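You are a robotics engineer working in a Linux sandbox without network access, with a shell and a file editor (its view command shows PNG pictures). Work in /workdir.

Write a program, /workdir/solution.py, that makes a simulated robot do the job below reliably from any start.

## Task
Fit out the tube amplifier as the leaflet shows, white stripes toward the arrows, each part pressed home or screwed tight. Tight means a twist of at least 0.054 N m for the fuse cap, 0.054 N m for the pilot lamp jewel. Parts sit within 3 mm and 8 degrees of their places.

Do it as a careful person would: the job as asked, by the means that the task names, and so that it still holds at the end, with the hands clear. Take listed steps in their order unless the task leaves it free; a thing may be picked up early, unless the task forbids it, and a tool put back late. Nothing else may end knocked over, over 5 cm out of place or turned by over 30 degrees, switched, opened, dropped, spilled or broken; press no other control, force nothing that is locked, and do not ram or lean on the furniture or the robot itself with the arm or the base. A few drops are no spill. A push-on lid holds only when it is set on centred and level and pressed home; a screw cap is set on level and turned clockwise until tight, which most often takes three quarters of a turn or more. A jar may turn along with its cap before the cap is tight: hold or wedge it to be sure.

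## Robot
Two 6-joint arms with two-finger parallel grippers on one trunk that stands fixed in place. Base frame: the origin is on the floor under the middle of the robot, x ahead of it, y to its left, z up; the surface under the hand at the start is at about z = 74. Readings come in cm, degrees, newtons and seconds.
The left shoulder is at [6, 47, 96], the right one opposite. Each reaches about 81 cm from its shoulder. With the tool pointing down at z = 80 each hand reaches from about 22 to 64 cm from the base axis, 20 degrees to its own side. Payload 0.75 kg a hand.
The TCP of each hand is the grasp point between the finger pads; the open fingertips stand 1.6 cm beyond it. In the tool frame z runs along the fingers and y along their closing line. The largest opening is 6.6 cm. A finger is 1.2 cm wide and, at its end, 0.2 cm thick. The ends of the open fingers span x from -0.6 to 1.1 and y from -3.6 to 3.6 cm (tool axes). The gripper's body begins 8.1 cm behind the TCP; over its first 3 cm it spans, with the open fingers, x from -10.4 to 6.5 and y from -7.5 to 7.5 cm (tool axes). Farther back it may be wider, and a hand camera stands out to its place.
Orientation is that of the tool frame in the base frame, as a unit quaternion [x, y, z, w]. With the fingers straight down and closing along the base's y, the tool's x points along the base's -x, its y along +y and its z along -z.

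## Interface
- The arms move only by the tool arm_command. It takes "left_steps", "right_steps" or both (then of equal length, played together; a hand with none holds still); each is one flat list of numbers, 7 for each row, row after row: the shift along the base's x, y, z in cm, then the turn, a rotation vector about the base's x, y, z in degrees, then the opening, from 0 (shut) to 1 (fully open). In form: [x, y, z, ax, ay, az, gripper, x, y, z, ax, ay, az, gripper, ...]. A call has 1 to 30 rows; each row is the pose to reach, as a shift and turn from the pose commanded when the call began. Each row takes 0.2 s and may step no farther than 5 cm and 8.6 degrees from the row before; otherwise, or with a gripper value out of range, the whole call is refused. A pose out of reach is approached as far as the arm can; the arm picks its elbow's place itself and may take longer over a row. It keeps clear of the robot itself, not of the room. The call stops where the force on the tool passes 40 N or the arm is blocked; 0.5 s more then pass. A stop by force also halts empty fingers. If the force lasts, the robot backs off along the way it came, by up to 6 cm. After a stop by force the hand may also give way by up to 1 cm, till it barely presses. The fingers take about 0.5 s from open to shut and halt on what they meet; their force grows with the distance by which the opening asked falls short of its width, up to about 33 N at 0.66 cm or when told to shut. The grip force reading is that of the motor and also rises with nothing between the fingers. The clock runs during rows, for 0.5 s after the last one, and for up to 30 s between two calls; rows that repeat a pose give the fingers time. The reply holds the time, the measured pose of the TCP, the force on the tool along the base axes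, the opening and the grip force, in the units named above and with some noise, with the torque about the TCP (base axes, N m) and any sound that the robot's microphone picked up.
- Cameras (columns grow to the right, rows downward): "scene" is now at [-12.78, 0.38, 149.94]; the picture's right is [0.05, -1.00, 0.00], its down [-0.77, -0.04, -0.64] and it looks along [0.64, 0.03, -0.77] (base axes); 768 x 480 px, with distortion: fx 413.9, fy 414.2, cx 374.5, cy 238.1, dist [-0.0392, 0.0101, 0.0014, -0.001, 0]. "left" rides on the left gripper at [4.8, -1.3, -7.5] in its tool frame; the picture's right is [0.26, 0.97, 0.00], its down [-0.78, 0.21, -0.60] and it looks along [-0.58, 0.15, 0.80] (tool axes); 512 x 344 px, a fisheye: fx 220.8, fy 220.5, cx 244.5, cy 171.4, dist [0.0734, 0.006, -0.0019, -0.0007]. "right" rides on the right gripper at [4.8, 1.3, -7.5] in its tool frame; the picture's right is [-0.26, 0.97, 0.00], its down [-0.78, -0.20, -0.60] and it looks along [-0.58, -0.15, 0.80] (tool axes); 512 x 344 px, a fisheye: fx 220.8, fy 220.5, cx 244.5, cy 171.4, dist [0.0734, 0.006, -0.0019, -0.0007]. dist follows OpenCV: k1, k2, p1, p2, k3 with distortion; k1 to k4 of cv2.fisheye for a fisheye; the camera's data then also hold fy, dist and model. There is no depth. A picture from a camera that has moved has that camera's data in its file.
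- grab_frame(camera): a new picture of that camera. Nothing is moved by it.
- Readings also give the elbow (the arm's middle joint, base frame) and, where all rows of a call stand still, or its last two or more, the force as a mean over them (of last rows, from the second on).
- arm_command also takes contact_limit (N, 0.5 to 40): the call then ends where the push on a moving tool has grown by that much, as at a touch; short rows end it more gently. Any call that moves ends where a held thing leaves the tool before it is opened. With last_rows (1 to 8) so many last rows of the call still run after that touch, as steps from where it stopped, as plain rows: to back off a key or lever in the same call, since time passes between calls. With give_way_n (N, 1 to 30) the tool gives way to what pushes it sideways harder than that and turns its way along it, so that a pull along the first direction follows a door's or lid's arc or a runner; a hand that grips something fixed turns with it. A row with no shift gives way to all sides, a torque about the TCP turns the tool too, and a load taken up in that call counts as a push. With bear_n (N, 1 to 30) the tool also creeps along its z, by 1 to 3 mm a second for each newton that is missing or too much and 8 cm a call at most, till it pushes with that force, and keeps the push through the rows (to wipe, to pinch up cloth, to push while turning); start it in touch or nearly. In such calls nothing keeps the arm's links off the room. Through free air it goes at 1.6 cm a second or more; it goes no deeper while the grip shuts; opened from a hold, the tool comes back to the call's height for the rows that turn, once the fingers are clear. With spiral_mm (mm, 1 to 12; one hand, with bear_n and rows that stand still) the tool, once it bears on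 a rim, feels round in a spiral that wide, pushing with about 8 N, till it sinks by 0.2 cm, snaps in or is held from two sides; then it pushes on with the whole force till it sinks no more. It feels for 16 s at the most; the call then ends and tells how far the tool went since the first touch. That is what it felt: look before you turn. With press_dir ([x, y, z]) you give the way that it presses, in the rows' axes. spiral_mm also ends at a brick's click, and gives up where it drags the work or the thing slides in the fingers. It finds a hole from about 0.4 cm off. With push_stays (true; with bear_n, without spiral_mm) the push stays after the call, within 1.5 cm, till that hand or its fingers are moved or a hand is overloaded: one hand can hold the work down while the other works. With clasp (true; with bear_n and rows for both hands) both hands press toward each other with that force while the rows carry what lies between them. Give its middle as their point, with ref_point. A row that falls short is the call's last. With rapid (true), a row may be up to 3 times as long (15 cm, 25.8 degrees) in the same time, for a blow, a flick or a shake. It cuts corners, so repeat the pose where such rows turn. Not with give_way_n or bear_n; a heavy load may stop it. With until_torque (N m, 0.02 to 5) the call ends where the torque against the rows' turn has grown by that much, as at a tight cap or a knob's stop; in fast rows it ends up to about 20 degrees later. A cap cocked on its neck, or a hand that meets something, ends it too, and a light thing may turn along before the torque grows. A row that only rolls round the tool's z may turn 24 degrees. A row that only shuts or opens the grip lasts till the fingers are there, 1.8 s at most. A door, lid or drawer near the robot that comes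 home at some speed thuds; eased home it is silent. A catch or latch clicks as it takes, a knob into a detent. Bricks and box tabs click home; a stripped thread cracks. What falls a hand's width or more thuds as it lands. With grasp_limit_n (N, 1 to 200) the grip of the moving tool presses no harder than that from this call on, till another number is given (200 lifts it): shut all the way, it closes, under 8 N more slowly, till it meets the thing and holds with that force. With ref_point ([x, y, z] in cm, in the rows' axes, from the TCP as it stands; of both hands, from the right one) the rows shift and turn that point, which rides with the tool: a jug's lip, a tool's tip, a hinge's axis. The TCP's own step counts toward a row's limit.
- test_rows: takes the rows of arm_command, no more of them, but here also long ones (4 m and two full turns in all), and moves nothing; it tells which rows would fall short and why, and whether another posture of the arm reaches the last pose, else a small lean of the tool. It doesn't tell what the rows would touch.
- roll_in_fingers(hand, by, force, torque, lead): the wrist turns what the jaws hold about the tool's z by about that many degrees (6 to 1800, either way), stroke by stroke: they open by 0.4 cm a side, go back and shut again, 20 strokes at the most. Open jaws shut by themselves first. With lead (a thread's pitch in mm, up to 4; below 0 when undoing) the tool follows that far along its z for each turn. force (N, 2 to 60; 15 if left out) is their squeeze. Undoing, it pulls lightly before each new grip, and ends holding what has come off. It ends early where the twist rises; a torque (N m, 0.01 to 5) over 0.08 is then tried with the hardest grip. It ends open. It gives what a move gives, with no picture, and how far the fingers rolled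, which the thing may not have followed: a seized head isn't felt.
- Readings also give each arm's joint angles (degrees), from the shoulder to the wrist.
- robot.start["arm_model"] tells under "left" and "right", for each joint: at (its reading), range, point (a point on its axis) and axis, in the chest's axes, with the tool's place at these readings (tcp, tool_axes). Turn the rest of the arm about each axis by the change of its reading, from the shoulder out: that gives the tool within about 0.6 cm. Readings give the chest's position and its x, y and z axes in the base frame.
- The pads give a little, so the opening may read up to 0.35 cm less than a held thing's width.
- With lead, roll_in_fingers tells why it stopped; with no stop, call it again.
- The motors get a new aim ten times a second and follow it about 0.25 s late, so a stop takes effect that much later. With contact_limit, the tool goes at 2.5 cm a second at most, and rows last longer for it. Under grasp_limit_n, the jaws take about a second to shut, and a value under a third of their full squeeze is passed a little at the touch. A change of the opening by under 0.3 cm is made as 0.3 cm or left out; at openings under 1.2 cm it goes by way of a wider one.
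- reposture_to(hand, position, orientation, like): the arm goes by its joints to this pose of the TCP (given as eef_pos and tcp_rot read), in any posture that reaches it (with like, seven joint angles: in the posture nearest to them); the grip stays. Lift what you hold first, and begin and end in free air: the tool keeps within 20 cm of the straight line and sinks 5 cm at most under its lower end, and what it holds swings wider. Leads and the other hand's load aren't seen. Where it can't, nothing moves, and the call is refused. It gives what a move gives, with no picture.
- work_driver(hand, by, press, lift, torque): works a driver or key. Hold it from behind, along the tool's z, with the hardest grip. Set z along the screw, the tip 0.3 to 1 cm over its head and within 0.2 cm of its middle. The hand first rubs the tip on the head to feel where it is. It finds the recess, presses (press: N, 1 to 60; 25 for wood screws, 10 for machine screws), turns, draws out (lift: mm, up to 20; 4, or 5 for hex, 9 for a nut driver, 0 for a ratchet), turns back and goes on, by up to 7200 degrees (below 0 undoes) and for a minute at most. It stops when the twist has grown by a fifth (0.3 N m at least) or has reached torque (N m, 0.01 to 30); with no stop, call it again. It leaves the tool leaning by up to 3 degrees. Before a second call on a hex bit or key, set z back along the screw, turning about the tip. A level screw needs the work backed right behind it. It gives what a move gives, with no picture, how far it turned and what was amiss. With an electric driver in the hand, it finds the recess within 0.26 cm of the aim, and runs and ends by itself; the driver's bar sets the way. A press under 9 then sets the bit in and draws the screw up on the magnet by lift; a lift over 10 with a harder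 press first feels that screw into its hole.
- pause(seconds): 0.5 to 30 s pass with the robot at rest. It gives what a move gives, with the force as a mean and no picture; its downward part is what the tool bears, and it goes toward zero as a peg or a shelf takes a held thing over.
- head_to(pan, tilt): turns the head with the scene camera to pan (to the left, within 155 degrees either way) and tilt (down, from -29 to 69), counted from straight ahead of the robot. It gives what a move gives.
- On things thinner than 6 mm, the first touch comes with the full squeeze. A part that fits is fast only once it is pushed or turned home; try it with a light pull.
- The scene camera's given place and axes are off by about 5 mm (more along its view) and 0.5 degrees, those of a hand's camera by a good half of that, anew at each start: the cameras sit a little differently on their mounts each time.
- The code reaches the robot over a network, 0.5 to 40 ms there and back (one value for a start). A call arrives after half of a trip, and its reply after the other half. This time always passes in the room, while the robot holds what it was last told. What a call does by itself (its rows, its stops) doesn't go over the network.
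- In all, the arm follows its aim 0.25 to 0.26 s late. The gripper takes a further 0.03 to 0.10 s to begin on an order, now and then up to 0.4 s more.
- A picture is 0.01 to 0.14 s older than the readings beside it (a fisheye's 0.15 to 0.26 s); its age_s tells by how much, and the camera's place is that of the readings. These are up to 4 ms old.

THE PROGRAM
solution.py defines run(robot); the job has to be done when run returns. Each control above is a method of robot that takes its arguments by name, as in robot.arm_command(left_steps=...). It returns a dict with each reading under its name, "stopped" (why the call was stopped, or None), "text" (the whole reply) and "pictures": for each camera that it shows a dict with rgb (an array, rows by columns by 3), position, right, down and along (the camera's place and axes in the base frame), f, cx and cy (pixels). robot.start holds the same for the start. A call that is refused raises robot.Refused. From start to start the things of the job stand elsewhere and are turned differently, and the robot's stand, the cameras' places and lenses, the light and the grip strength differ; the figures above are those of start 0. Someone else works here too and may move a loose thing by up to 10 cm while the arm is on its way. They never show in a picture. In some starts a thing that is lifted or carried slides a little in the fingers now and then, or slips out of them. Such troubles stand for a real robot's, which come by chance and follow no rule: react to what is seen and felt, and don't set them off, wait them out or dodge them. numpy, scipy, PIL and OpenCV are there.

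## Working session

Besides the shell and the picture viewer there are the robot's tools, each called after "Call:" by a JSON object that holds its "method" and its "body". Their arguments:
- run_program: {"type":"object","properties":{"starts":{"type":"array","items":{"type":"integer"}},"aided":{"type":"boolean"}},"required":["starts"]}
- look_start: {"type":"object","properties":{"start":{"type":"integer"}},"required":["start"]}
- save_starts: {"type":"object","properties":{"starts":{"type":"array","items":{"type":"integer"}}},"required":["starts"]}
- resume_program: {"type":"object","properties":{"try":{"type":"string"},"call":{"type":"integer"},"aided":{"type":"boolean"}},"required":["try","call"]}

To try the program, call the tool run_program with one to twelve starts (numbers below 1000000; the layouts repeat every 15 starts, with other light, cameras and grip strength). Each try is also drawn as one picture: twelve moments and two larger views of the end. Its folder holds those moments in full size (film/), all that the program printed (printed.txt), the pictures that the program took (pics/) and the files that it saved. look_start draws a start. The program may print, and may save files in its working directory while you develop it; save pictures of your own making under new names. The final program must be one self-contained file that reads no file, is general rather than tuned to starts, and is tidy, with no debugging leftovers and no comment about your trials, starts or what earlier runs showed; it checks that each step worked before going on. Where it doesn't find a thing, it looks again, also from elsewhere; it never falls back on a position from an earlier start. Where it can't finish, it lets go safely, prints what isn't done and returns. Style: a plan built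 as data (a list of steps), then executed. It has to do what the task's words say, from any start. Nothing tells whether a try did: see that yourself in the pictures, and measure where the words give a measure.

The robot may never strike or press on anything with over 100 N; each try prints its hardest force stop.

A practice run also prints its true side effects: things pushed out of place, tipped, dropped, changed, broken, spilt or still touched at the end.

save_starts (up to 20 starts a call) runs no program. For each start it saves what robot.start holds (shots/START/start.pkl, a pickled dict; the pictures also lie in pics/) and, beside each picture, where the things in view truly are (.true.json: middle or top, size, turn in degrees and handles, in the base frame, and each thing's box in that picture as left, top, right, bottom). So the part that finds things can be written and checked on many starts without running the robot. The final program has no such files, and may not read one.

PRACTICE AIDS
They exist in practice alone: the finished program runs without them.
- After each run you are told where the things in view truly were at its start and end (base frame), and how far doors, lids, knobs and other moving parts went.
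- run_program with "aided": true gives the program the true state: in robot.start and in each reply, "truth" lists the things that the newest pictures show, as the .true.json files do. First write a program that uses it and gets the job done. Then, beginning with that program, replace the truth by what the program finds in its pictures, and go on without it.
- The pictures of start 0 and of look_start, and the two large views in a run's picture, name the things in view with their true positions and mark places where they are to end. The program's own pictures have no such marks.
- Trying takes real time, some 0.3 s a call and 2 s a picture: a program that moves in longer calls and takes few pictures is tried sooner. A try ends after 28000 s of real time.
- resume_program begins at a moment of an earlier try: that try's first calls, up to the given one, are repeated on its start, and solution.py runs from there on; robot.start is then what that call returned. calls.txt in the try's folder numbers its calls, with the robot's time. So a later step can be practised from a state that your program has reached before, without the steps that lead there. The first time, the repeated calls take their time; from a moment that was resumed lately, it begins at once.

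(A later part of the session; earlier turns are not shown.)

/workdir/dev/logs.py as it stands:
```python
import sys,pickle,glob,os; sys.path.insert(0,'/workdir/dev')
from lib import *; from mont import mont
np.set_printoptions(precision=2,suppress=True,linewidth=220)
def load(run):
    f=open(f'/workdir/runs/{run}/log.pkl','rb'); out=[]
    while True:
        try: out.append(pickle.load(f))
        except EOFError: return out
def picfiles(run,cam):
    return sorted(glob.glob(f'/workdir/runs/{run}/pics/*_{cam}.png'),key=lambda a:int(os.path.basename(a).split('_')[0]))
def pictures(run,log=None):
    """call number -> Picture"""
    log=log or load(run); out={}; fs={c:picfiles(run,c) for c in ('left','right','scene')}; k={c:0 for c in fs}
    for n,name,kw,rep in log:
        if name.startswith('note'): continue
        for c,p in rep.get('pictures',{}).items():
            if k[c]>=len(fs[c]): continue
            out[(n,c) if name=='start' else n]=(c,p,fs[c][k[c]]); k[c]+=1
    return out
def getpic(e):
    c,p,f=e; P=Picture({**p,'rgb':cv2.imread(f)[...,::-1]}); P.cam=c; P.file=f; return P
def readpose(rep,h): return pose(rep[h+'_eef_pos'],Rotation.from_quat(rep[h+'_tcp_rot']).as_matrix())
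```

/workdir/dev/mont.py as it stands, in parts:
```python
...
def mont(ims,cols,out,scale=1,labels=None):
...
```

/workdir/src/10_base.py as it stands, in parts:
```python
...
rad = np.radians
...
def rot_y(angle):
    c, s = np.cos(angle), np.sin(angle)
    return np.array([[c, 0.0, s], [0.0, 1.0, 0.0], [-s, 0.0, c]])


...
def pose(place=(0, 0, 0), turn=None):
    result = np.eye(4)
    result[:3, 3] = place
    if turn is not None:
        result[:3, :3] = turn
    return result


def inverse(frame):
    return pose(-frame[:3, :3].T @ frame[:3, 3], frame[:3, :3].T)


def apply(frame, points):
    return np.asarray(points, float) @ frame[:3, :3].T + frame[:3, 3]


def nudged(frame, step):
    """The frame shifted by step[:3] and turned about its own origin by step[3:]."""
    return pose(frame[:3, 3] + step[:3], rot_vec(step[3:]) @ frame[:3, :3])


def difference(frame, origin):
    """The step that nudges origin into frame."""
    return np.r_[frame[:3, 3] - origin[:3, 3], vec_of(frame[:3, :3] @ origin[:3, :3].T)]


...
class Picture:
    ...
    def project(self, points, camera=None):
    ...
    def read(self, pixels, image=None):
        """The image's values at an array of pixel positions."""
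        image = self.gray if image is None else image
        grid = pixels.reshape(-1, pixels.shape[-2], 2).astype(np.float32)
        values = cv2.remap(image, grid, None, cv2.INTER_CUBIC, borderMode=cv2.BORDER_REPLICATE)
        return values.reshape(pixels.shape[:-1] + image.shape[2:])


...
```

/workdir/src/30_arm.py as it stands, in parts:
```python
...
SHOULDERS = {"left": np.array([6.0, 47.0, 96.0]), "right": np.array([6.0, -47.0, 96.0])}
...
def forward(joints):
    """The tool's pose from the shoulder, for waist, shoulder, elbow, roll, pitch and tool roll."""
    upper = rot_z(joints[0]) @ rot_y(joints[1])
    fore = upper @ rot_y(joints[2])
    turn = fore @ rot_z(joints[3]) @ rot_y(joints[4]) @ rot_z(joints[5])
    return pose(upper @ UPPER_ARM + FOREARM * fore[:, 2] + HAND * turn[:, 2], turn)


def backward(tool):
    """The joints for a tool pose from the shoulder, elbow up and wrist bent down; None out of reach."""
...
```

View /workdir/start0/pics/000_scene.png

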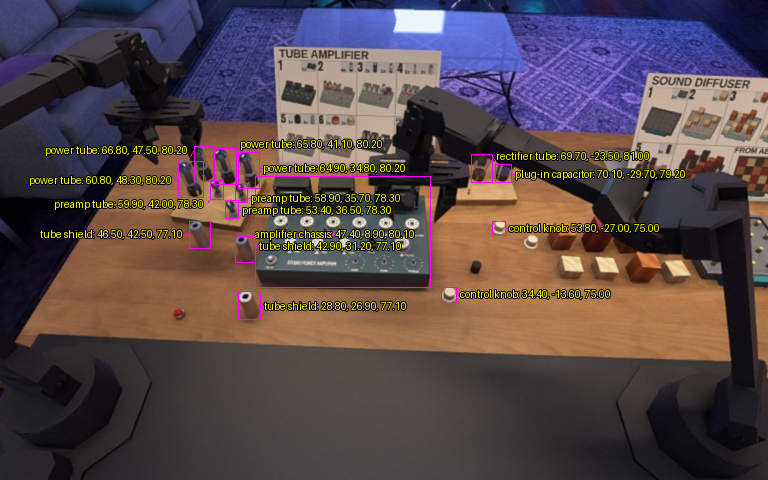

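```bash
cd /workdir; ls runs runs/008_start4 runs/008_start4/pics | head -80; cat runs/008_start4/calls.txt | head -50; cat shots/4/pics/000_scene.true.json | head -60
```

```text
runs:
002_start1
003_start0
004_start7
005_start0
006_start0
006_start15
006_start30
007_start19
007_start4
007_start6
007_start7
008_start4

runs/008_start4:
calls.txt
film
film.png
log.pkl
pics
printed.txt
solution.py

runs/008_start4/pics:
000_left.json
000_left.png
000_right.json
000_right.png
000_scene.json
000_scene.png
007_left.json
007_left.png
009_left.json
009_left.png
011_left.json
011_left.png
014_left.json
014_left.png
016_left.json
016_left.png
019_left.json
019_left.png
021_left.json
021_left.png
024_left.json
024_left.png
029_right.json
029_right.png
031_right.json
031_right.png
034_right.json
034_right.png
036_right.json
036_right.png
039_right.json
039_right.png
041_right.json
041_right.png
044_right.json
044_right.png
046_right.json
046_right.png
052_left.json
052_left.png
054_left.json
054_left.png
057_left.json
057_left.png
062_right.json
062_right.png
064_right.json
064_right.png
066_right.json
066_right.png
069_right.json
069_right.png
071_right.json
071_right.png
1 2.4 s arm_command
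2 5.3 s arm_command
3 8.1 s arm_command
4 10.4 s arm_command
5 10.4 s grab_frame
6 12.8 s arm_command
7 12.8 s grab_frame
8 15.1 s arm_command
9 15.2 s grab_frame
10 18.1 s arm_command
11 18.1 s grab_frame
12 20.9 s arm_command
13 21.0 s grab_frame
14 23.9 s arm_command
15 23.9 s grab_frame
16 27.2 s arm_command
17 27.2 s grab_frame
18 29.5 s arm_command
19 29.6 s grab_frame
20 33.9 s arm_command
21 36.6 s arm_command
22 38.6 s arm_command
23 38.6 s grab_frame
24 41.6 s arm_command
25 41.6 s grab_frame
26 44.1 s arm_command
27 44.1 s grab_frame
28 47.2 s arm_command
29 47.2 s grab_frame
30 50.2 s arm_command
31 50.3 s grab_frame
32 53.4 s arm_command
33 53.4 s grab_frame
34 56.9 s arm_command
35 56.9 s grab_frame
36 59.4 s arm_command
37 59.4 s grab_frame
38 63.9 s arm_command
39 68.2 s arm_command
40 73.2 s arm_command
41 73.2 s grab_frame
42 77.0 s arm_command
43 77.0 s grab_frame
44 78.5 s arm_command
45 78.6 s grab_frame
46 80.1 s arm_command
47 84.3 s arm_command
48 85.4 s arm_command
49 85.5 s grab_frame
50 86.6 s arm_command
{"time_s": 0.0, "things": [{"name": "amplifier chassis", "centre": [49.8, -2.7, 80.1], "size": [36.0, 23.0, 12.2], "yaw": -89.0, "tilt": 0, "foot_top_z": [74.0, 86.2], "box": [298, 182, 440, 272]}, {"name": "glass fuse", "centre": [53.6, -32.9, 76.0], "size": [0.6, 0.6, 3.2], "yaw": -83.0, "tilt": 0, "foot_top_z": [74.4, 77.6]}, {"name": "power tube", "centre": [66.0, 39.0, 80.2], "size": [3.3, 3.3, 10.9], "yaw": -87.0, "tilt": 0, "foot_top_z": [74.8, 85.7], "box": [223, 172, 235, 201]}, {"name": "power tube", "centre": [64.2, 32.8, 80.2], "size": [3.3, 3.3, 10.9], "yaw": -142.0, "tilt": 0, "foot_top_z": [74.8, 85.7], "box": [238, 174, 254, 204]}, {"name": "power tube", "centre": [62.4, 26.7, 80.2], "size": [3.3, 3.3, 10.9], "yaw": -107.0, "tilt":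 0, "foot_top_z": [74.8, 85.7], "box": [256, 179, 274, 207]}, {"name": "power tube", "centre": [60.3, 40.7, 80.2], "size": [3.3, 3.3, 10.9], "yaw": -52.0, "tilt": 0, "foot_top_z": [74.8, 85.7], "box": [204, 185, 226, 214]}, {"name": "rectifier tube", "centre": [59.6, -35.6, 81.0], "size": [4.4, 4.4, 12.4], "yaw": -108.0, "tilt": 0, "foot_top_z": [74.8, 87.2], "box": [468, 173, 487, 207]}, {"name": "plug-in capacitor", "centre": [58.8, -28.9, 79.2], "size": [3.5, 3.5, 8.9], "yaw": -53.0, "tilt": 0, "foot_top_z": [74.8, 83.7], "box": [447, 183, 464, 210]}, {"name": "plug-in capacitor", "centre": [60.3, -41.8, 79.2], "size": [3.5, 3.5, 8.9], "yaw": -133.0, "tilt": 0, "foot_top_z": [74.8, 83.7], "box": [487, 179, 506, 205]}, {"name": "preamp tube", "centre": [58.5, 34.5, 78.3], "size": [2.1, 2.1, 5.6], "yaw": -127.0, "tilt": 0, "foot_top_z": [75.5, 81.1], "box": [231, 201, 243, 216]}, {"name": "tube shield", "centre": [39.7, 23.9, 77.1], "size": [2.7, 2.8, 6.3], "yaw": -105.0, "tilt": 0, "foot_top_z": [74.0, 80.3], "box": [257, 252, 274, 275]}, {"name": "control knob", "centre": [29.2, -13.6, 75.0], "size": [3.1, 3.1, 2.1], "yaw": -65.0, "tilt": 0, "foot_top_z": [74.0, 76.1], "box": [408, 290, 421, 304]}, {"name": "preamp tube", "centre": [56.7, 28.4, 78.3], "size": [2.1, 2.1, 5.6], "yaw": -67.0, "tilt": 0, "foot_top_z": [75.5, 81.1], "box": [252, 205, 263, 220]}, {"name": "tube shield", "centre": [34.6, 15.3, 77.1], "size": [2.7, 2.8, 6.3], "yaw": -114.0, "tilt": 0, "foot_top_z": [74.0, 80.3], "box": [290, 267, 305, 290]}, {"name": "control knob", "centre": [38.7, -25.6, 75.0], "size": [3.1, 3.1, 2.1], "yaw": -102.0, "tilt": 0, "foot_top_z": [74.0, 76.1], "box": [448, 257, 460, 270]}, {"name": "preamp tube", "centre": [51.3, 30.0, 78.3], "size": [2.1, 2.1, 5.6], "yaw": -97.0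, "tilt": 0, "foot_top_z": [75.5, 81.1], "box": [243, 218, 255, 235]}]}
```

```bash
cd /workdir; python3 - <<'E'
import json,glob,collections
for s in range(15):
    d=collections.defaultdict(set)
    for f in glob.glob(f'shots/{s}/pics/*.true.json'):
        for t in json.load(open(f))['things']:
            d[t['name']].add((tuple(t['size']),tuple(t['foot_top_z'])))
    print(s,{k:sorted(v)[0] for k,v in d.items() if k not in('amplifier chassis',)})
E
```

```text
0 {'power tube': ((3.3, 3.3, 10.9), (74.8, 85.7)), 'rectifier tube': ((4.4, 4.4, 12.4), (74.8, 87.2)), 'plug-in capacitor': ((3.5, 3.5, 8.9), (74.8, 83.7)), 'preamp tube': ((2.1, 2.1, 5.6), (75.5, 81.1)), 'tube shield': ((2.7, 2.8, 6.3), (74.0, 80.3)), 'control knob': ((3.1, 3.1, 2.1), (74.0, 76.1))}
1 {'power tube': ((3.3, 3.3, 10.9), (74.8, 85.7)), 'rectifier tube': ((4.4, 4.4, 12.4), (74.8, 87.2)), 'plug-in capacitor': ((3.5, 3.5, 8.9), (74.8, 83.7)), 'preamp tube': ((2.1, 2.1, 5.6), (75.5, 81.1)), 'tube shield': ((2.7, 2.8, 6.3), (74.0, 80.3)), 'control knob': ((3.1, 3.1, 2.1), (74.0, 76.1))}
2 {'glass fuse': ((0.6, 0.6, 3.2), (74.4, 77.6)), 'power tube': ((3.3, 3.3, 10.9), (74.8, 85.7)), 'rectifier tube': ((4.4, 4.4, 12.4), (74.8, 87.2)), 'plug-in capacitor': ((3.5, 3.5, 8.9), (74.8, 83.7)), 'preamp tube': ((2.1, 2.1, 5.6), (75.5, 81.1)), 'tube shield': ((2.7, 2.8, 6.3), (74.0, 80.3)), 'control knob': ((3.1, 3.1, 2.1), (74.0, 76.1))}
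3 {'power tube': ((3.3, 3.3, 10.9), (74.8, 85.7)), 'rectifier tube': ((4.4, 4.4, 12.4), (74.8, 87.2)), 'plug-in capacitor': ((3.5, 3.5, 8.9), (74.8, 83.7)), 'preamp tube': ((2.1, 2.1, 5.6), (75.5, 81.1)), 'tube shield': ((2.7, 2.8, 6.3), (74.0, 80.3)), 'control knob': ((3.1, 3.1, 2.1), (74.0, 76.1))}
4 {'glass fuse': ((0.6, 0.6, 3.2), (74.4, 77.6)), 'power tube': ((3.3, 3.3, 10.9), (74.8, 85.7)), 'rectifier tube': ((4.4, 4.4, 12.4), (74.8, 87.2)), 'plug-in capacitor': ((3.5, 3.5, 8.9), (74.8, 83.7)), 'preamp tube': ((2.1, 2.1, 5.6), (75.5, 81.1)), 'tube shield': ((2.7, 2.8, 6.3), (74.0, 80.3)), 'control knob': ((3.1, 3.1, 2.1), (74.0, 76.1))}
5 {'power tube': ((3.3, 3.3, 10.9), (74.8, 85.7)), 'rectifier tube': ((4.4, 4.4, 12.4), (74.8, 87.2)), 'plug-in capacitor': ((3.5, 3.5, 8.9), (74.8, 83.7)), 'preamp tube': ((2.1, 2.1, 5.6), (75.5, 81.1)), 'tube shield': ((2.7, 2.8, 6.3), (74.0, 80.3)), 'control knob': ((3.1, 3.1, 2.1), (74.0, 76.1))}
6 {'power tube': ((3.3, 3.3, 10.9), (74.8, 85.7)), 'rectifier tube': ((4.4, 4.4, 12.4), (74.8, 87.2)), 'plug-in capacitor': ((3.5, 3.5, 8.9), (74.8, 83.7)), 'preamp tube': ((2.1, 2.1, 5.6), (75.5, 81.1)), 'tube shield': ((2.7, 2.8, 6.3), (74.0, 80.3)), 'control knob': ((3.1, 3.1, 2.1), (74.0, 76.1))}
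7 {'power tube': ((3.3, 3.3, 10.9), (74.8, 85.7)), 'rectifier tube': ((4.4, 4.4, 12.4), (74.8, 87.2)), 'plug-in capacitor': ((3.5, 3.5, 8.9), (74.8, 83.7)), 'preamp tube': ((2.1, 2.1, 5.6), (75.5, 81.1)), 'tube shield': ((2.7, 2.8, 6.3), (74.0, 80.3)), 'control knob': ((3.1, 3.1, 2.1), (74.0, 76.1))}
8 {'glass fuse': ((0.6, 0.6, 3.2), (74.4, 77.6)), 'power tube': ((3.3, 3.3, 10.9), (74.8, 85.7)), 'rectifier tube': ((4.4, 4.4, 12.4), (74.8, 87.2)), 'plug-in capacitor': ((3.5, 3.5, 8.9), (74.8, 83.7)), 'preamp tube': ((2.1, 2.1, 5.6), (75.5, 81.1)), 'tube shield': ((2.7, 2.8, 6.3), (74.0, 80.3)), 'control knob': ((3.1, 3.1, 2.1), (74.0, 76.1))}
9 {'power tube': ((3.3, 3.3, 10.9), (74.8, 85.7)), 'rectifier tube': ((4.4, 4.4, 12.4), (74.8, 87.2)), 'plug-in capacitor': ((3.5, 3.5, 8.9), (74.8, 83.7)), 'preamp tube': ((2.1, 2.1, 5.6), (75.5, 81.1)), 'tube shield': ((2.7, 2.8, 6.3), (74.0, 80.3)), 'control knob': ((3.1, 3.1, 2.1), (74.0, 76.1))}
10 {'power tube': ((3.3, 3.3, 10.9), (74.8, 85.7)), 'rectifier tube': ((4.4, 4.4, 12.4), (74.8, 87.2)), 'plug-in capacitor': ((3.5, 3.5, 8.9), (74.8, 83.7)), 'preamp tube': ((2.1, 2.1, 5.6), (75.5, 81.1)), 'tube shield': ((2.7, 2.8, 6.3), (74.0, 80.3)), 'control knob': ((3.1, 3.1, 2.1), (74.0, 76.1))}
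11 {'power tube': ((3.3, 3.3, 10.9), (74.8, 85.7)), 'rectifier tube': ((4.4, 4.4, 12.4), (74.8, 87.2)), 'plug-in capacitor': ((3.5, 3.5, 8.9), (74.8, 83.7)), 'preamp tube': ((2.1, 2.1, 5.6), (75.5, 81.1)), 'tube shield': ((2.7, 2.8, 6.3), (74.0, 80.3)), 'control knob': ((3.1, 3.1, 2.1), (74.0, 76.1))}
12 {'power tube': ((3.3, 3.3, 10.9), (74.8, 85.7)), 'rectifier tube': ((4.4, 4.4, 12.4), (74.8, 87.2)), 'plug-in capacitor': ((3.5, 3.5, 8.9), (74.8, 83.7)), 'preamp tube': ((2.1, 2.1, 5.6), (75.5, 81.1)), 'tube shield': ((2.7, 2.8, 6.3), (74.0, 80.3)), 'control knob': ((3.1, 3.1, 2.1), (74.0, 76.1))}
13 {'power tube': ((3.3, 3.3, 10.9), (74.8, 85.7)), 'rectifier tube': ((4.4, 4.4, 12.4), (74.8, 87.2)), 'plug-in capacitor': ((3.5, 3.5, 8.9), (74.8, 83.7)), 'preamp tube': ((2.1, 2.1, 5.6), (75.5, 81.1)), 'tube shield': ((2.7, 2.8, 6.3), (74.0, 80.3)), 'control knob': ((3.1, 3.1, 2.1), (74.0, 76.1))}
14 {'power tube': ((3.3, 3.3, 10.9), (74.8, 85.7)), 'rectifier tube': ((4.4, 4.4, 12.4), (74.8, 87.2)), 'plug-in capacitor': ((3.5, 3.5, 8.9), (74.8, 83.7)), 'preamp tube': ((2.1, 2.1, 5.6), (75.5, 81.1)), 'tube shield': ((2.7, 2.8, 6.3), (74.0, 80.3)), 'control knob': ((3.1, 3.1, 2.1), (74.0, 76.1))}
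```

```bash
cd /workdir; python3 - <<'E'
import sys; sys.path.insert(0,'dev')
from logs import *
run='008_start4'; log=load(run); P=pictures(run,log)
ks=[k for k in P if isinstance(k,int) and k>38]
print(ks)
ims=[cv2.imread(P[k][2]) for k in ks]
mont(ims,3,'v/a.png',1,ks)
for n,name,kw,rep in log:
    if name in('note:geo','note:fing'): print(n,name,[np.round(x,2) if not isinstance(x,str) else x for x in rep][-1])
E
```

```text
[41, 43, 45, 49, 51, 53, 55, 57]
41 note:geo 6.6
43 note:geo 6.6
45 note:geo 0.0
49 note:fing 6.58
51 note:fing 4.97
53 note:fing 3.27
55 note:fing 1.98
57 note:fing 0.53
```

View /workdir/v/a.png

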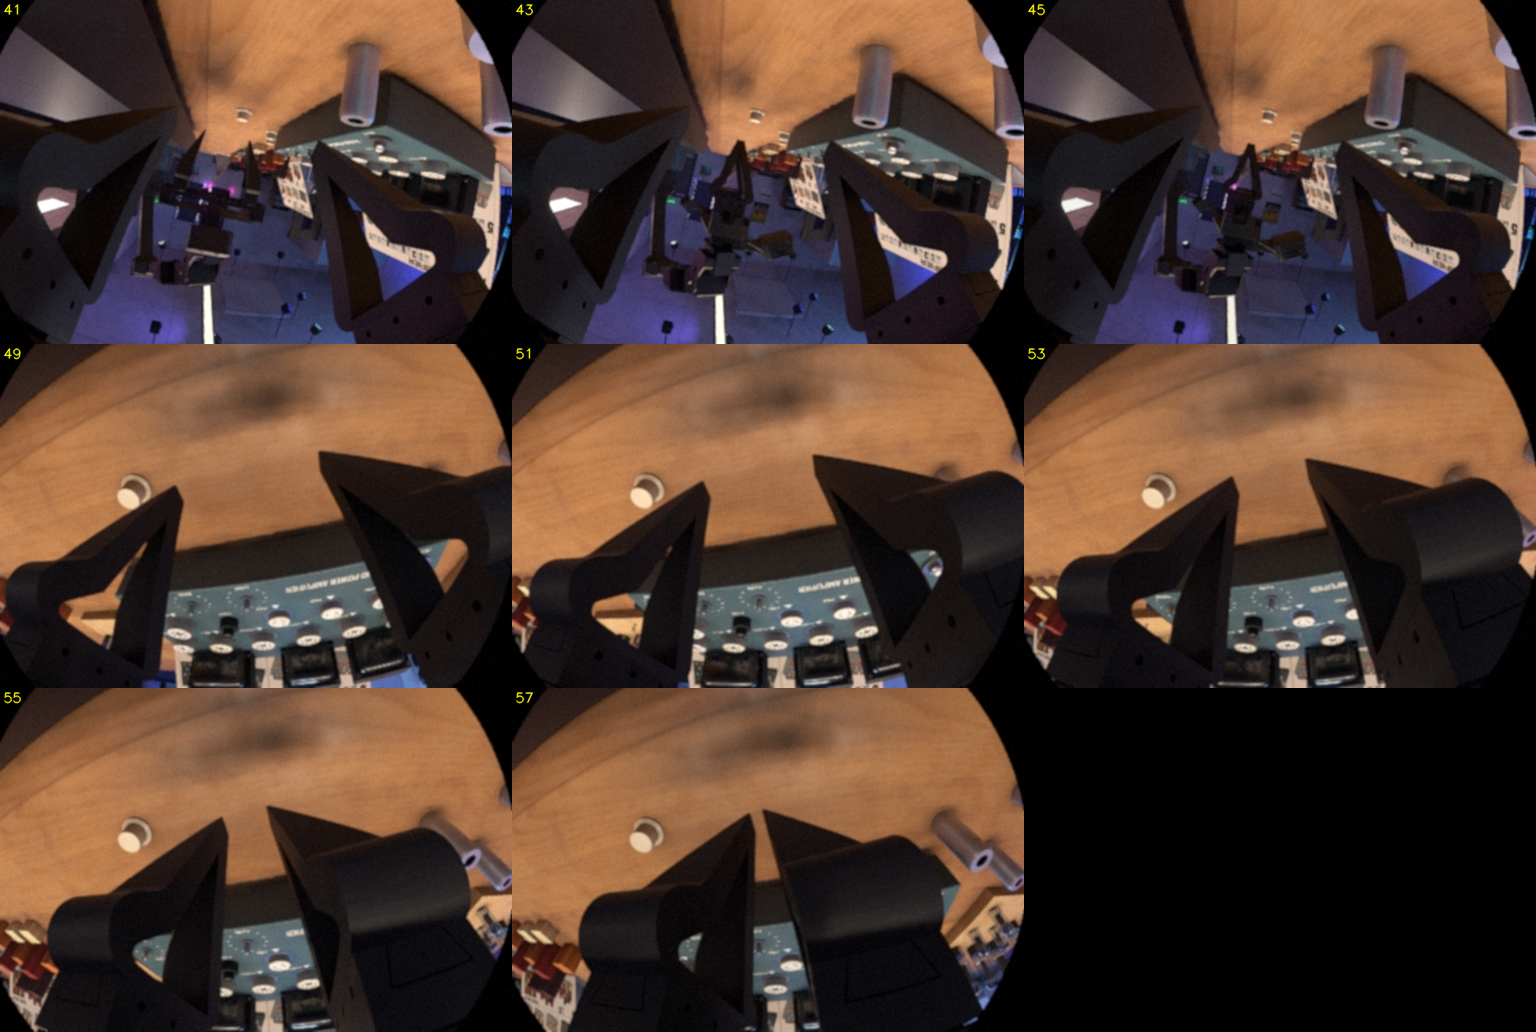

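```bash
cd /workdir; python3 - <<'E'
import sys; sys.path.insert(0,'dev')
from logs import *
run='008_start4'; log=load(run); P=pictures(run,log)
def br(i): return np.clip(255*(i/255.)**0.45*1.3-30,0,255).astype(np.uint8)
ims=[br(cv2.imread(P[k][2])) for k in (49,53)]
ims=[cv2.resize(i,None,fx=3,fy=3,interpolation=cv2.INTER_CUBIC)[250:] for i in ims]
for i in ims:
    for x in range(0,512,50): cv2.line(i,(x*3+1,0),(x*3+1,8),(0,255,255)); cv2.putText(i,str(x),(x*3,22),0,0.45,(0,255,255))
    for y in range(100,344,50): cv2.line(i,(0,y*3+1-250),(8,y*3+1-250),(0,255,255)); cv2.putText(i,str(y),(10,y*3-245),0,0.45,(0,255,255))
mont(ims,1,'v/a.png')
ims=[br(cv2.imread(P[k][2]))[110:300,120:320] for k in (41,43)]
mont(ims,2,'v/b.png',4)
E
```

```text
(no output)
```

View /workdir/v/a.png

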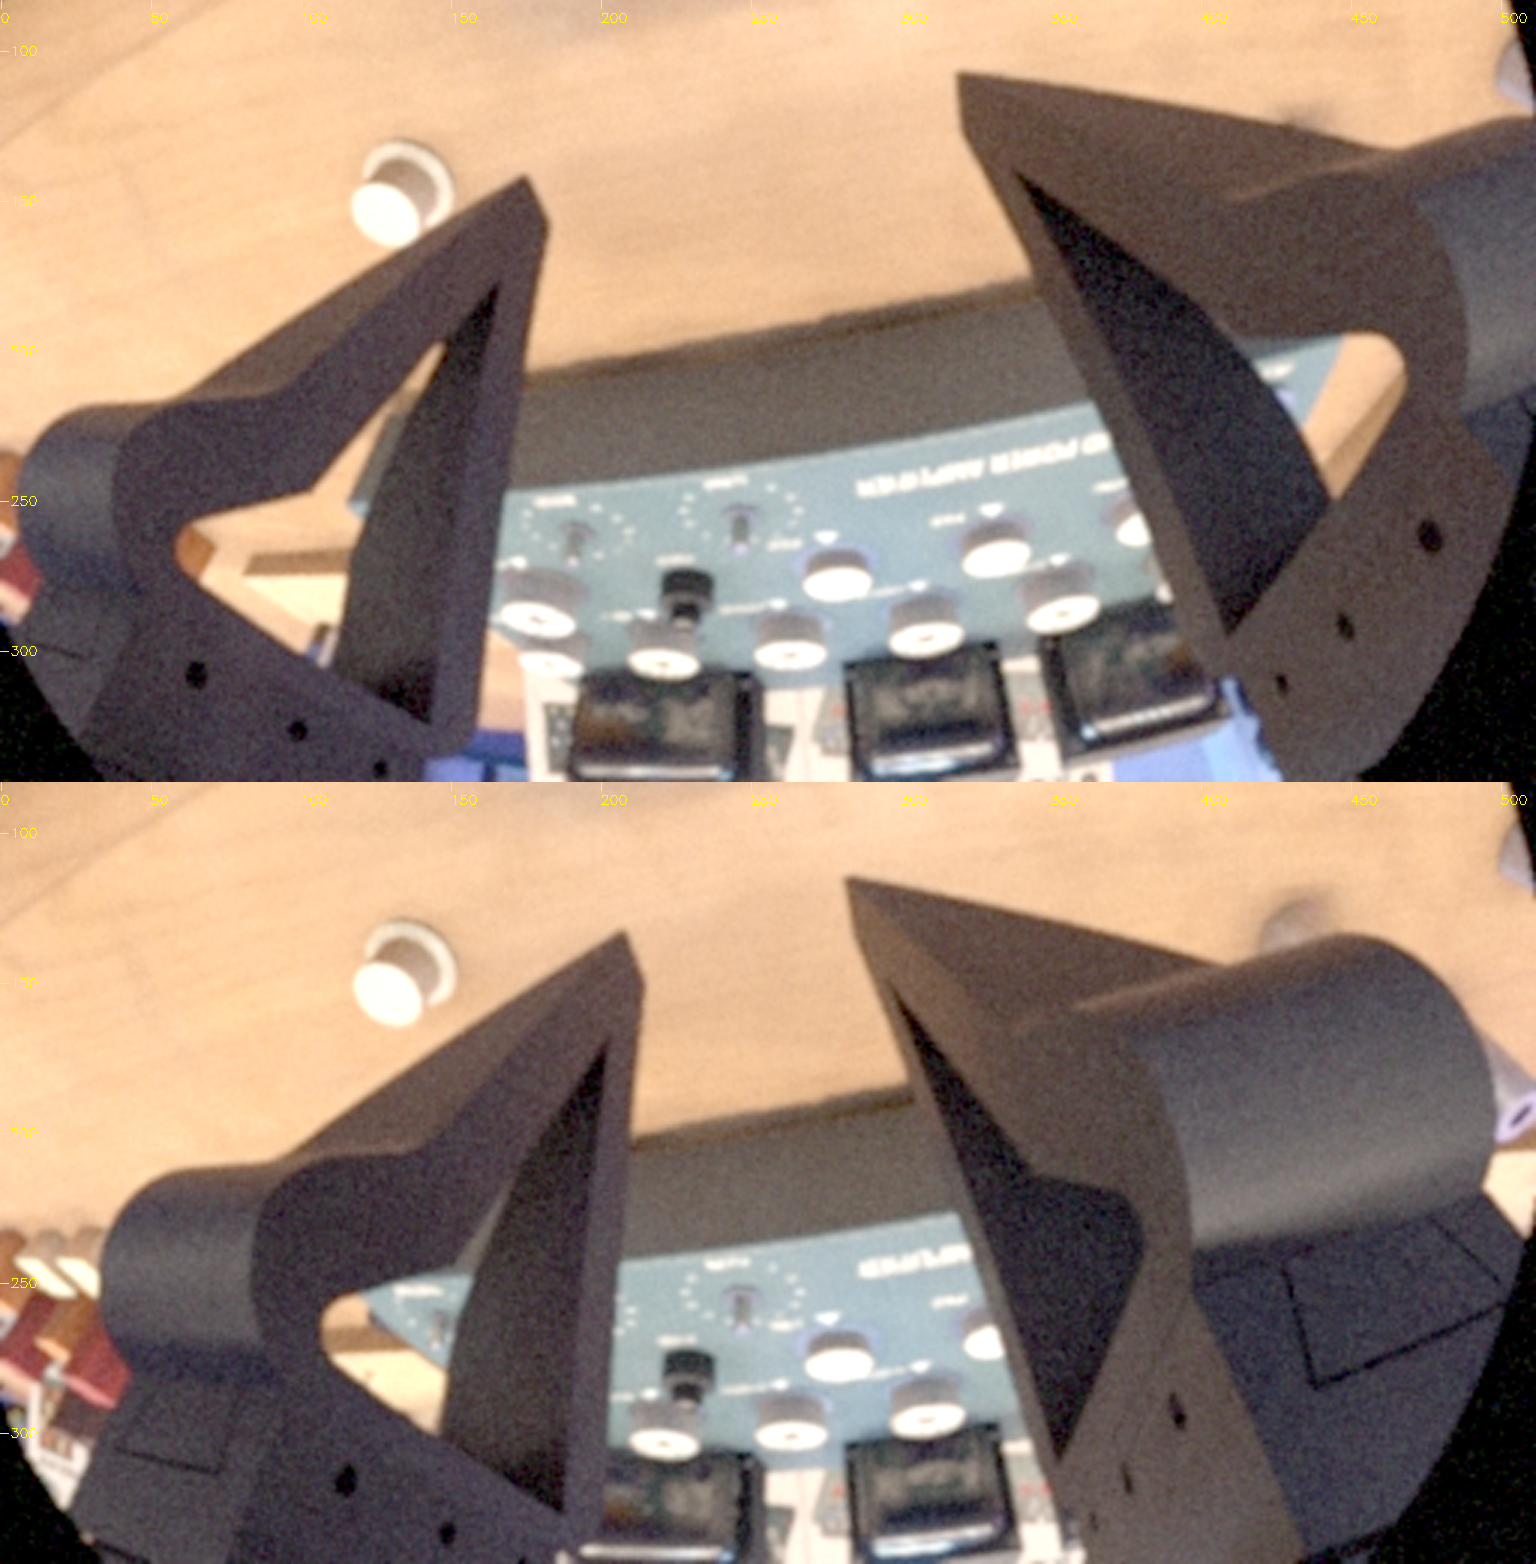

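View /workdir/v/b.png

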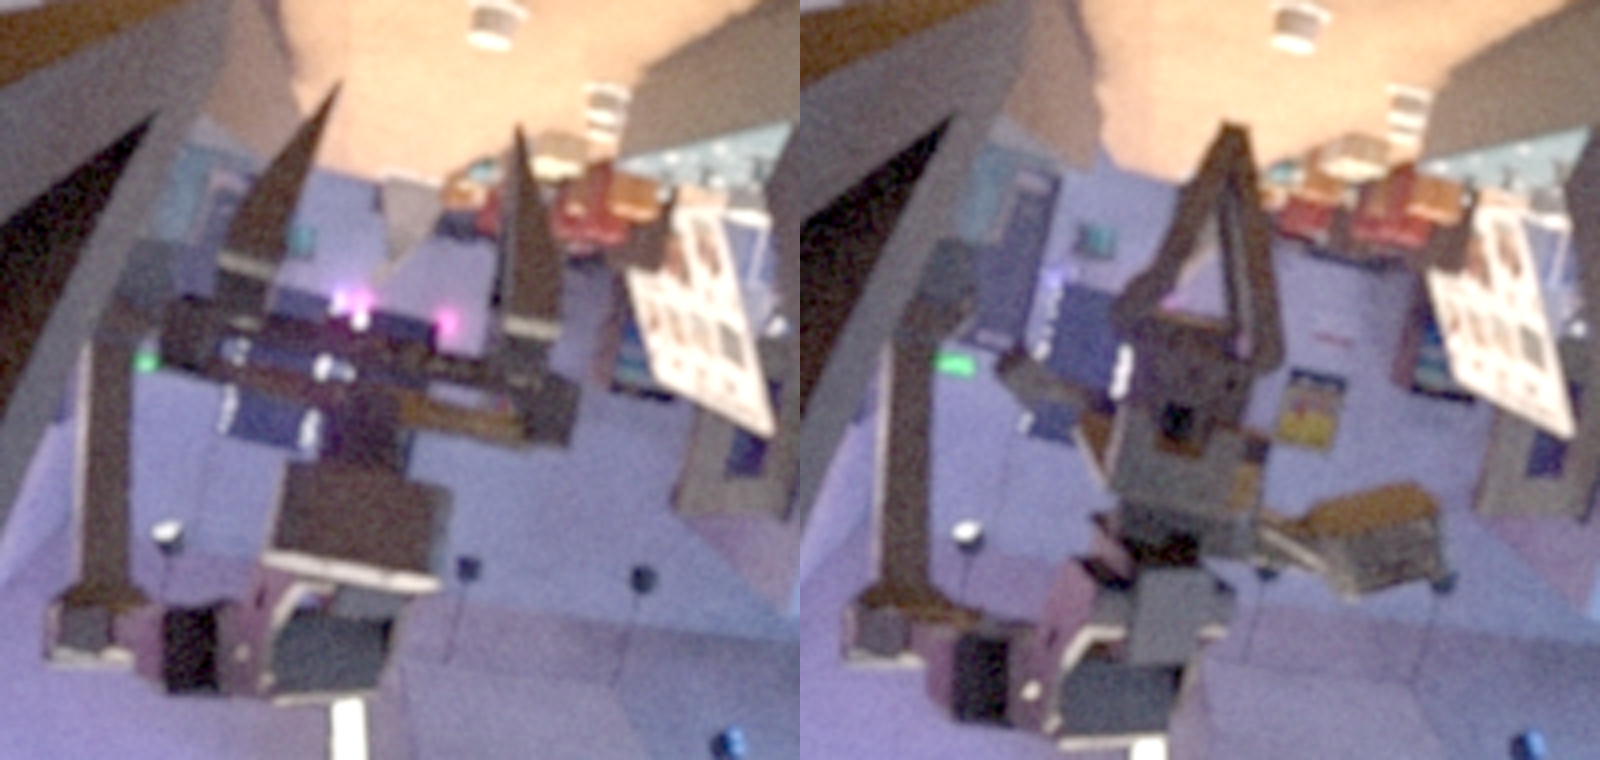

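```bash
cd /workdir; python3 - <<'E'
import sys; sys.path.insert(0,'dev')
from logs import *
run='008_start4'; log=load(run); P=pictures(run,log)
cam=[r for n,nm,k,r in log if nm=='note:fing'][0][0]; print(cam)
pic=getpic(P[49])
pts={'tipA':[(175,141.7),(207.7,132.7),(319,106.7),(281.3,114.3)],
'tipB':[(183,158.3),(214.3,150.7),(320.7,126.7),(284.7,133)],
'apex':[(165.7,177.3),(202.3,170),(338.3,140.3),(297,149.7)],
'wbase':[(143,324.3),(187.3,326.7),(409,294.3),(353.3,309.7)],
'hole1':[(65,308),(114.7,316),(476,262),(392,292.7)],
'hole2':[(98.7,326.7),(148.7,333.3),(448,292),(375.3,315.7)],
'bumpin':[(37.3,236.3),(83.7,239),(489,189.7),(396.7,222.3)],
'bumpout':[(5.7,243),(33.7,242.3),None,(498,199)],
'notch':[(96.3,214),(136.3,206.3),(410,150),(338,165)],
'edge':[(157,333),None,(409,309),None]}
for k,v in pts.items():
    def f(p):
        r=[]
        for (sg,o),px in zip([(-1,6.58),(-1,3.27),(1,6.58),(1,3.27)],v):
            if px: r+=list(pic.project(np.array([p[0],sg*(o/2+p[1])+p[3]*0,p[2]]),cam)-px)
        return r
    s=least_squares(f,[0,0,0,0]); print(k,s.x[:3],np.abs(s.fun).max())
geo=[r for n,nm,k,r in log if nm=='note:geo']
# side view: intersect with plane y=+3.3 (near finger) / elevation pictures
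from cam import *
ims=[]
for (tag,cp,T,o),k,ax in zip(geo,(41,43,45),('yz','xz','xz')):
    p=getpic(P[k]); s=30
    a,z=np.meshgrid(np.arange(-13,13,1/s),np.arange(-20,4,1/s))
    pl=np.stack([0*a,a,z],-1) if ax=='yz' else np.stack([a,0*a+(3.3 if k==43 else 0),z],-1)
    im=p.read(p.project(apply(T,pl),cp),p.rgb)[...,::-1]
    im=np.clip(255*(np.clip(im,0,255)/255.)**0.45*1.3-30,0,255).astype(np.uint8).copy()
    for g in range(-12,13,2): cv2.line(im,((g+13)*s,0),((g+13)*s,im.shape[0]),(0,255,0) if g==0 else (90,140,90),1); cv2.putText(im,str(g),((g+13)*s,12),0,.4,(0,255,255))
    for g in range(-20,4,2): cv2.line(im,(0,(g+20)*s),(im.shape[1],(g+20)*s),(0,255,0) if g==0 else (90,140,90),1); cv2.putText(im,str(g),(0,(g+20)*s),0,.4,(0,255,255))
    ims.append(im); print(apply(inverse(T),cp[:3,3]))
mont([ims[0],ims[2]],2,'v/a.png')
E
```

```text
[[-0.25 -0.77 -0.58  4.61]
 [ 0.97 -0.2  -0.16  1.07]
 [ 0.   -0.6   0.8  -7.37]
 [ 0.    0.    0.    1.  ]]
tipA [ 0.81 -0.01  1.31] 0.5728671845240569
tipB [-0.13 -0.01  1.28] 1.1684700284366158
apex [ 0.13  0.19 -0.5 ] 1.3007684740301215
wbase [-1.76  0.71 -5.68] 0.9558769446331326
hole1 [ 1.14  0.77 -6.34] 1.1765484115305185
hole2 [-0.02  0.74 -6.36] 0.9523163032336015
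bumpin [ 2.38  0.75 -5.73] 18.366906659897097
bumpout [ 2.43  2.41 -5.82] 16.16822140807102
notch [ 1.77  0.63 -3.92] 3.777867859827552
edge [-3.39  1.23 -5.65] 2.1650994265284
[-32.22   1.66  -4.  ]
[ 1.84 31.33 -2.82]
[ 1.92 31.21 -2.85]
```

View /workdir/v/a.png

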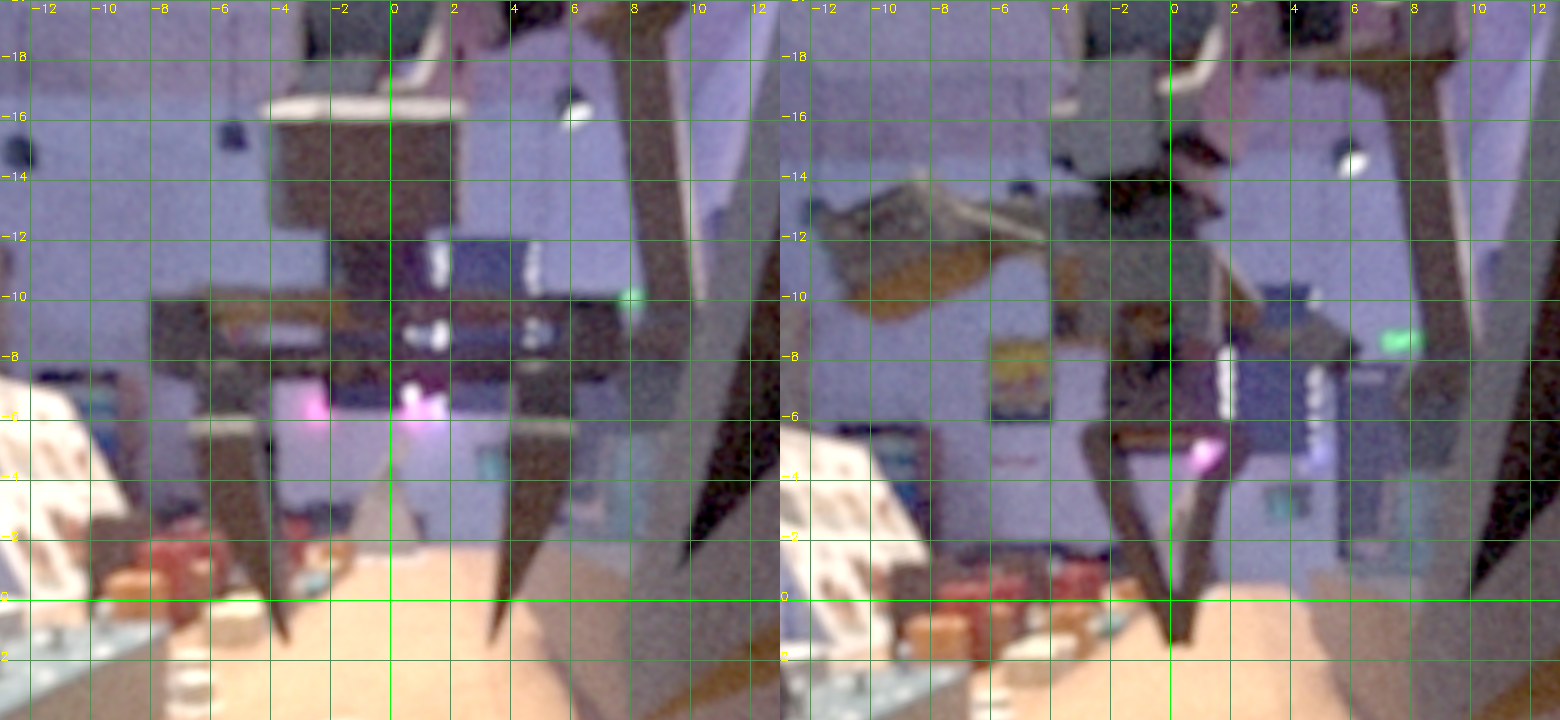

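```bash
cd /workdir
python3 - <<'E'
import sys; sys.path.insert(0,'dev')
from logs import *
run='008_start4'; log=load(run)
rep0=log[0][3]
print([k for k in log[1][3]]); print(log[1][3]['text'])
def jac(q):
    T=forward(q); return np.array([difference(forward(q+1e-5*a),T)/1e-5 for a in np.eye(6)]).T*np.r_[[.01]*3,1,1,1][:,None]
for h in('left','right'):
    cmd=pose(readpose(rep0,h)[:3,3],rot_y(np.pi)); E=[];TQ=[]
    for n,name,kw,rep in log:
        if name=='arm_command' and h+'_steps' in kw:
            r=np.array(kw[h+'_steps'][-7:]); cmd=nudged(cmd,np.r_[r[:3],rad(r[3:6])])
            q=backward(pose(-SHOULDERS[h])@readpose(rep,h)); qc=backward(pose(-SHOULDERS[h])@cmd)
            if q is None or qc is None or q[4]<rad(25): continue
            tq=jac(q).T@np.r_[rep[h+'_wrist_force'],rep[h+'_moment']]
            E.append(q-qc); TQ.append(tq)
    E=np.array(E);TQ=np.array(TQ); print(h,len(E))
    for j in range(6):
        A=np.c_[E[:,j],np.ones(len(E))]; c=np.linalg.lstsq(A,TQ[:,j],rcond=None)[0]
        print(j,'k',c.round(2),'res',(A@c-TQ[:,j]).std().round(2),'tq range',TQ[:,j].min().round(2),TQ[:,j].max().round(2),'e range',np.degrees(E[:,j].min()).round(2),np.degrees(E[:,j].max()).round(2))
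E
```

```text
['stopped', 'text', 'clock', 'left_eef_pos', 'left_tcp_rot', 'left_wrist_force', 'left_moment', 'left_opening', 'left_finger_force', 'left_joint angles', 'left_elbow', 'right_eef_pos', 'right_tcp_rot', 'right_wrist_force', 'right_moment', 'right_opening', 'right_finger_force', 'right_joint angles', 'right_elbow', "left joints allow a turn about the tool's z of", 'chest position', 'chest axes', 'head pan, tilt', 'truth', 'pictures']
clock: 2.4
left_eef_pos: [28.05, 35.92, 104.52]
left_tcp_rot: [0.0, 1.0, -0.003, 0.003]
left_wrist_force: [9.1, -5.8, 3.6]
left_moment: [-0.01, -0.24, -0.02]
left_opening: 6.6
left_finger_force: 0.1
left_joint angles: [26.5, -21.5, 0.0, 114.6, 0.2, 86.4, 26.4]
left_elbow: [1.09, 49.4, 126.09]
right_eef_pos: [33.41, -11.59, 99.01]
right_tcp_rot: [0.0, 1.0, -0.004, -0.003]
right_wrist_force: [-4.4, -4.8, -1.9]
right_moment: [0.18, -0.24, 0.03]
right_opening: 6.6
right_finger_force: 0.0
right_joint angles: [52.2, 18.6, 0.0, 78.1, 0.1, 83.9, 52.1]
right_elbow: [15.3, -35.0, 122.5]
left joints allow a turn about the tool's z of: [200.0, -140.0]
chest position: [-0.01, 0.01, 95.99]
chest axes: [[1.0, 0.0, 0.0], [0.0, 1.0, 0.0], [0.0, 0.0, 1.0]]
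head pan, tilt: [-3.2, 51.0]
left 68
0 k [66.25 -0.16] res 0.59 tq range -1.22 1.57 e range -0.33 0.44
1 k [80.74 -0.64] res 1.59 tq range -3.69 4.64 e range -1.44 2.6
2 k [198.86  -1.61] res 2.29 tq range -4.17 6.23 e range -1.5 1.73
3 k [-7.44 -0.13] res 0.15 tq range -0.72 0.21 e range -1.62 1.45
4 k [-88.91   0.36] res 1.66 tq range -2.76 4.61 e range -0.11 1.27
5 k [-1.64 -0.  ] res 0.06 tq range -0.16 0.09 e range -1.5 1.99
right 20
0 k [ 4.14 -0.17] res 0.41 tq range -1.48 0.48 e range -0.52 0.26
1 k [-3.54  0.62] res 0.88 tq range -0.66 2.17 e range -1.05 1.96
2 k [146.93   1.45] res 2.56 tq range -4.63 6.0 e range -2.07 1.28
3 k [-0.36  0.08] res 0.17 tq range -0.17 0.6 e range -0.2 2.05
4 k [-111.1     2.52] res 1.86 tq range -2.9 3.93 e range -0.06 2.29
5 k [-1.03  0.01] res 0.03 tq range -0.05 0.08 e range -2.15 0.47
```

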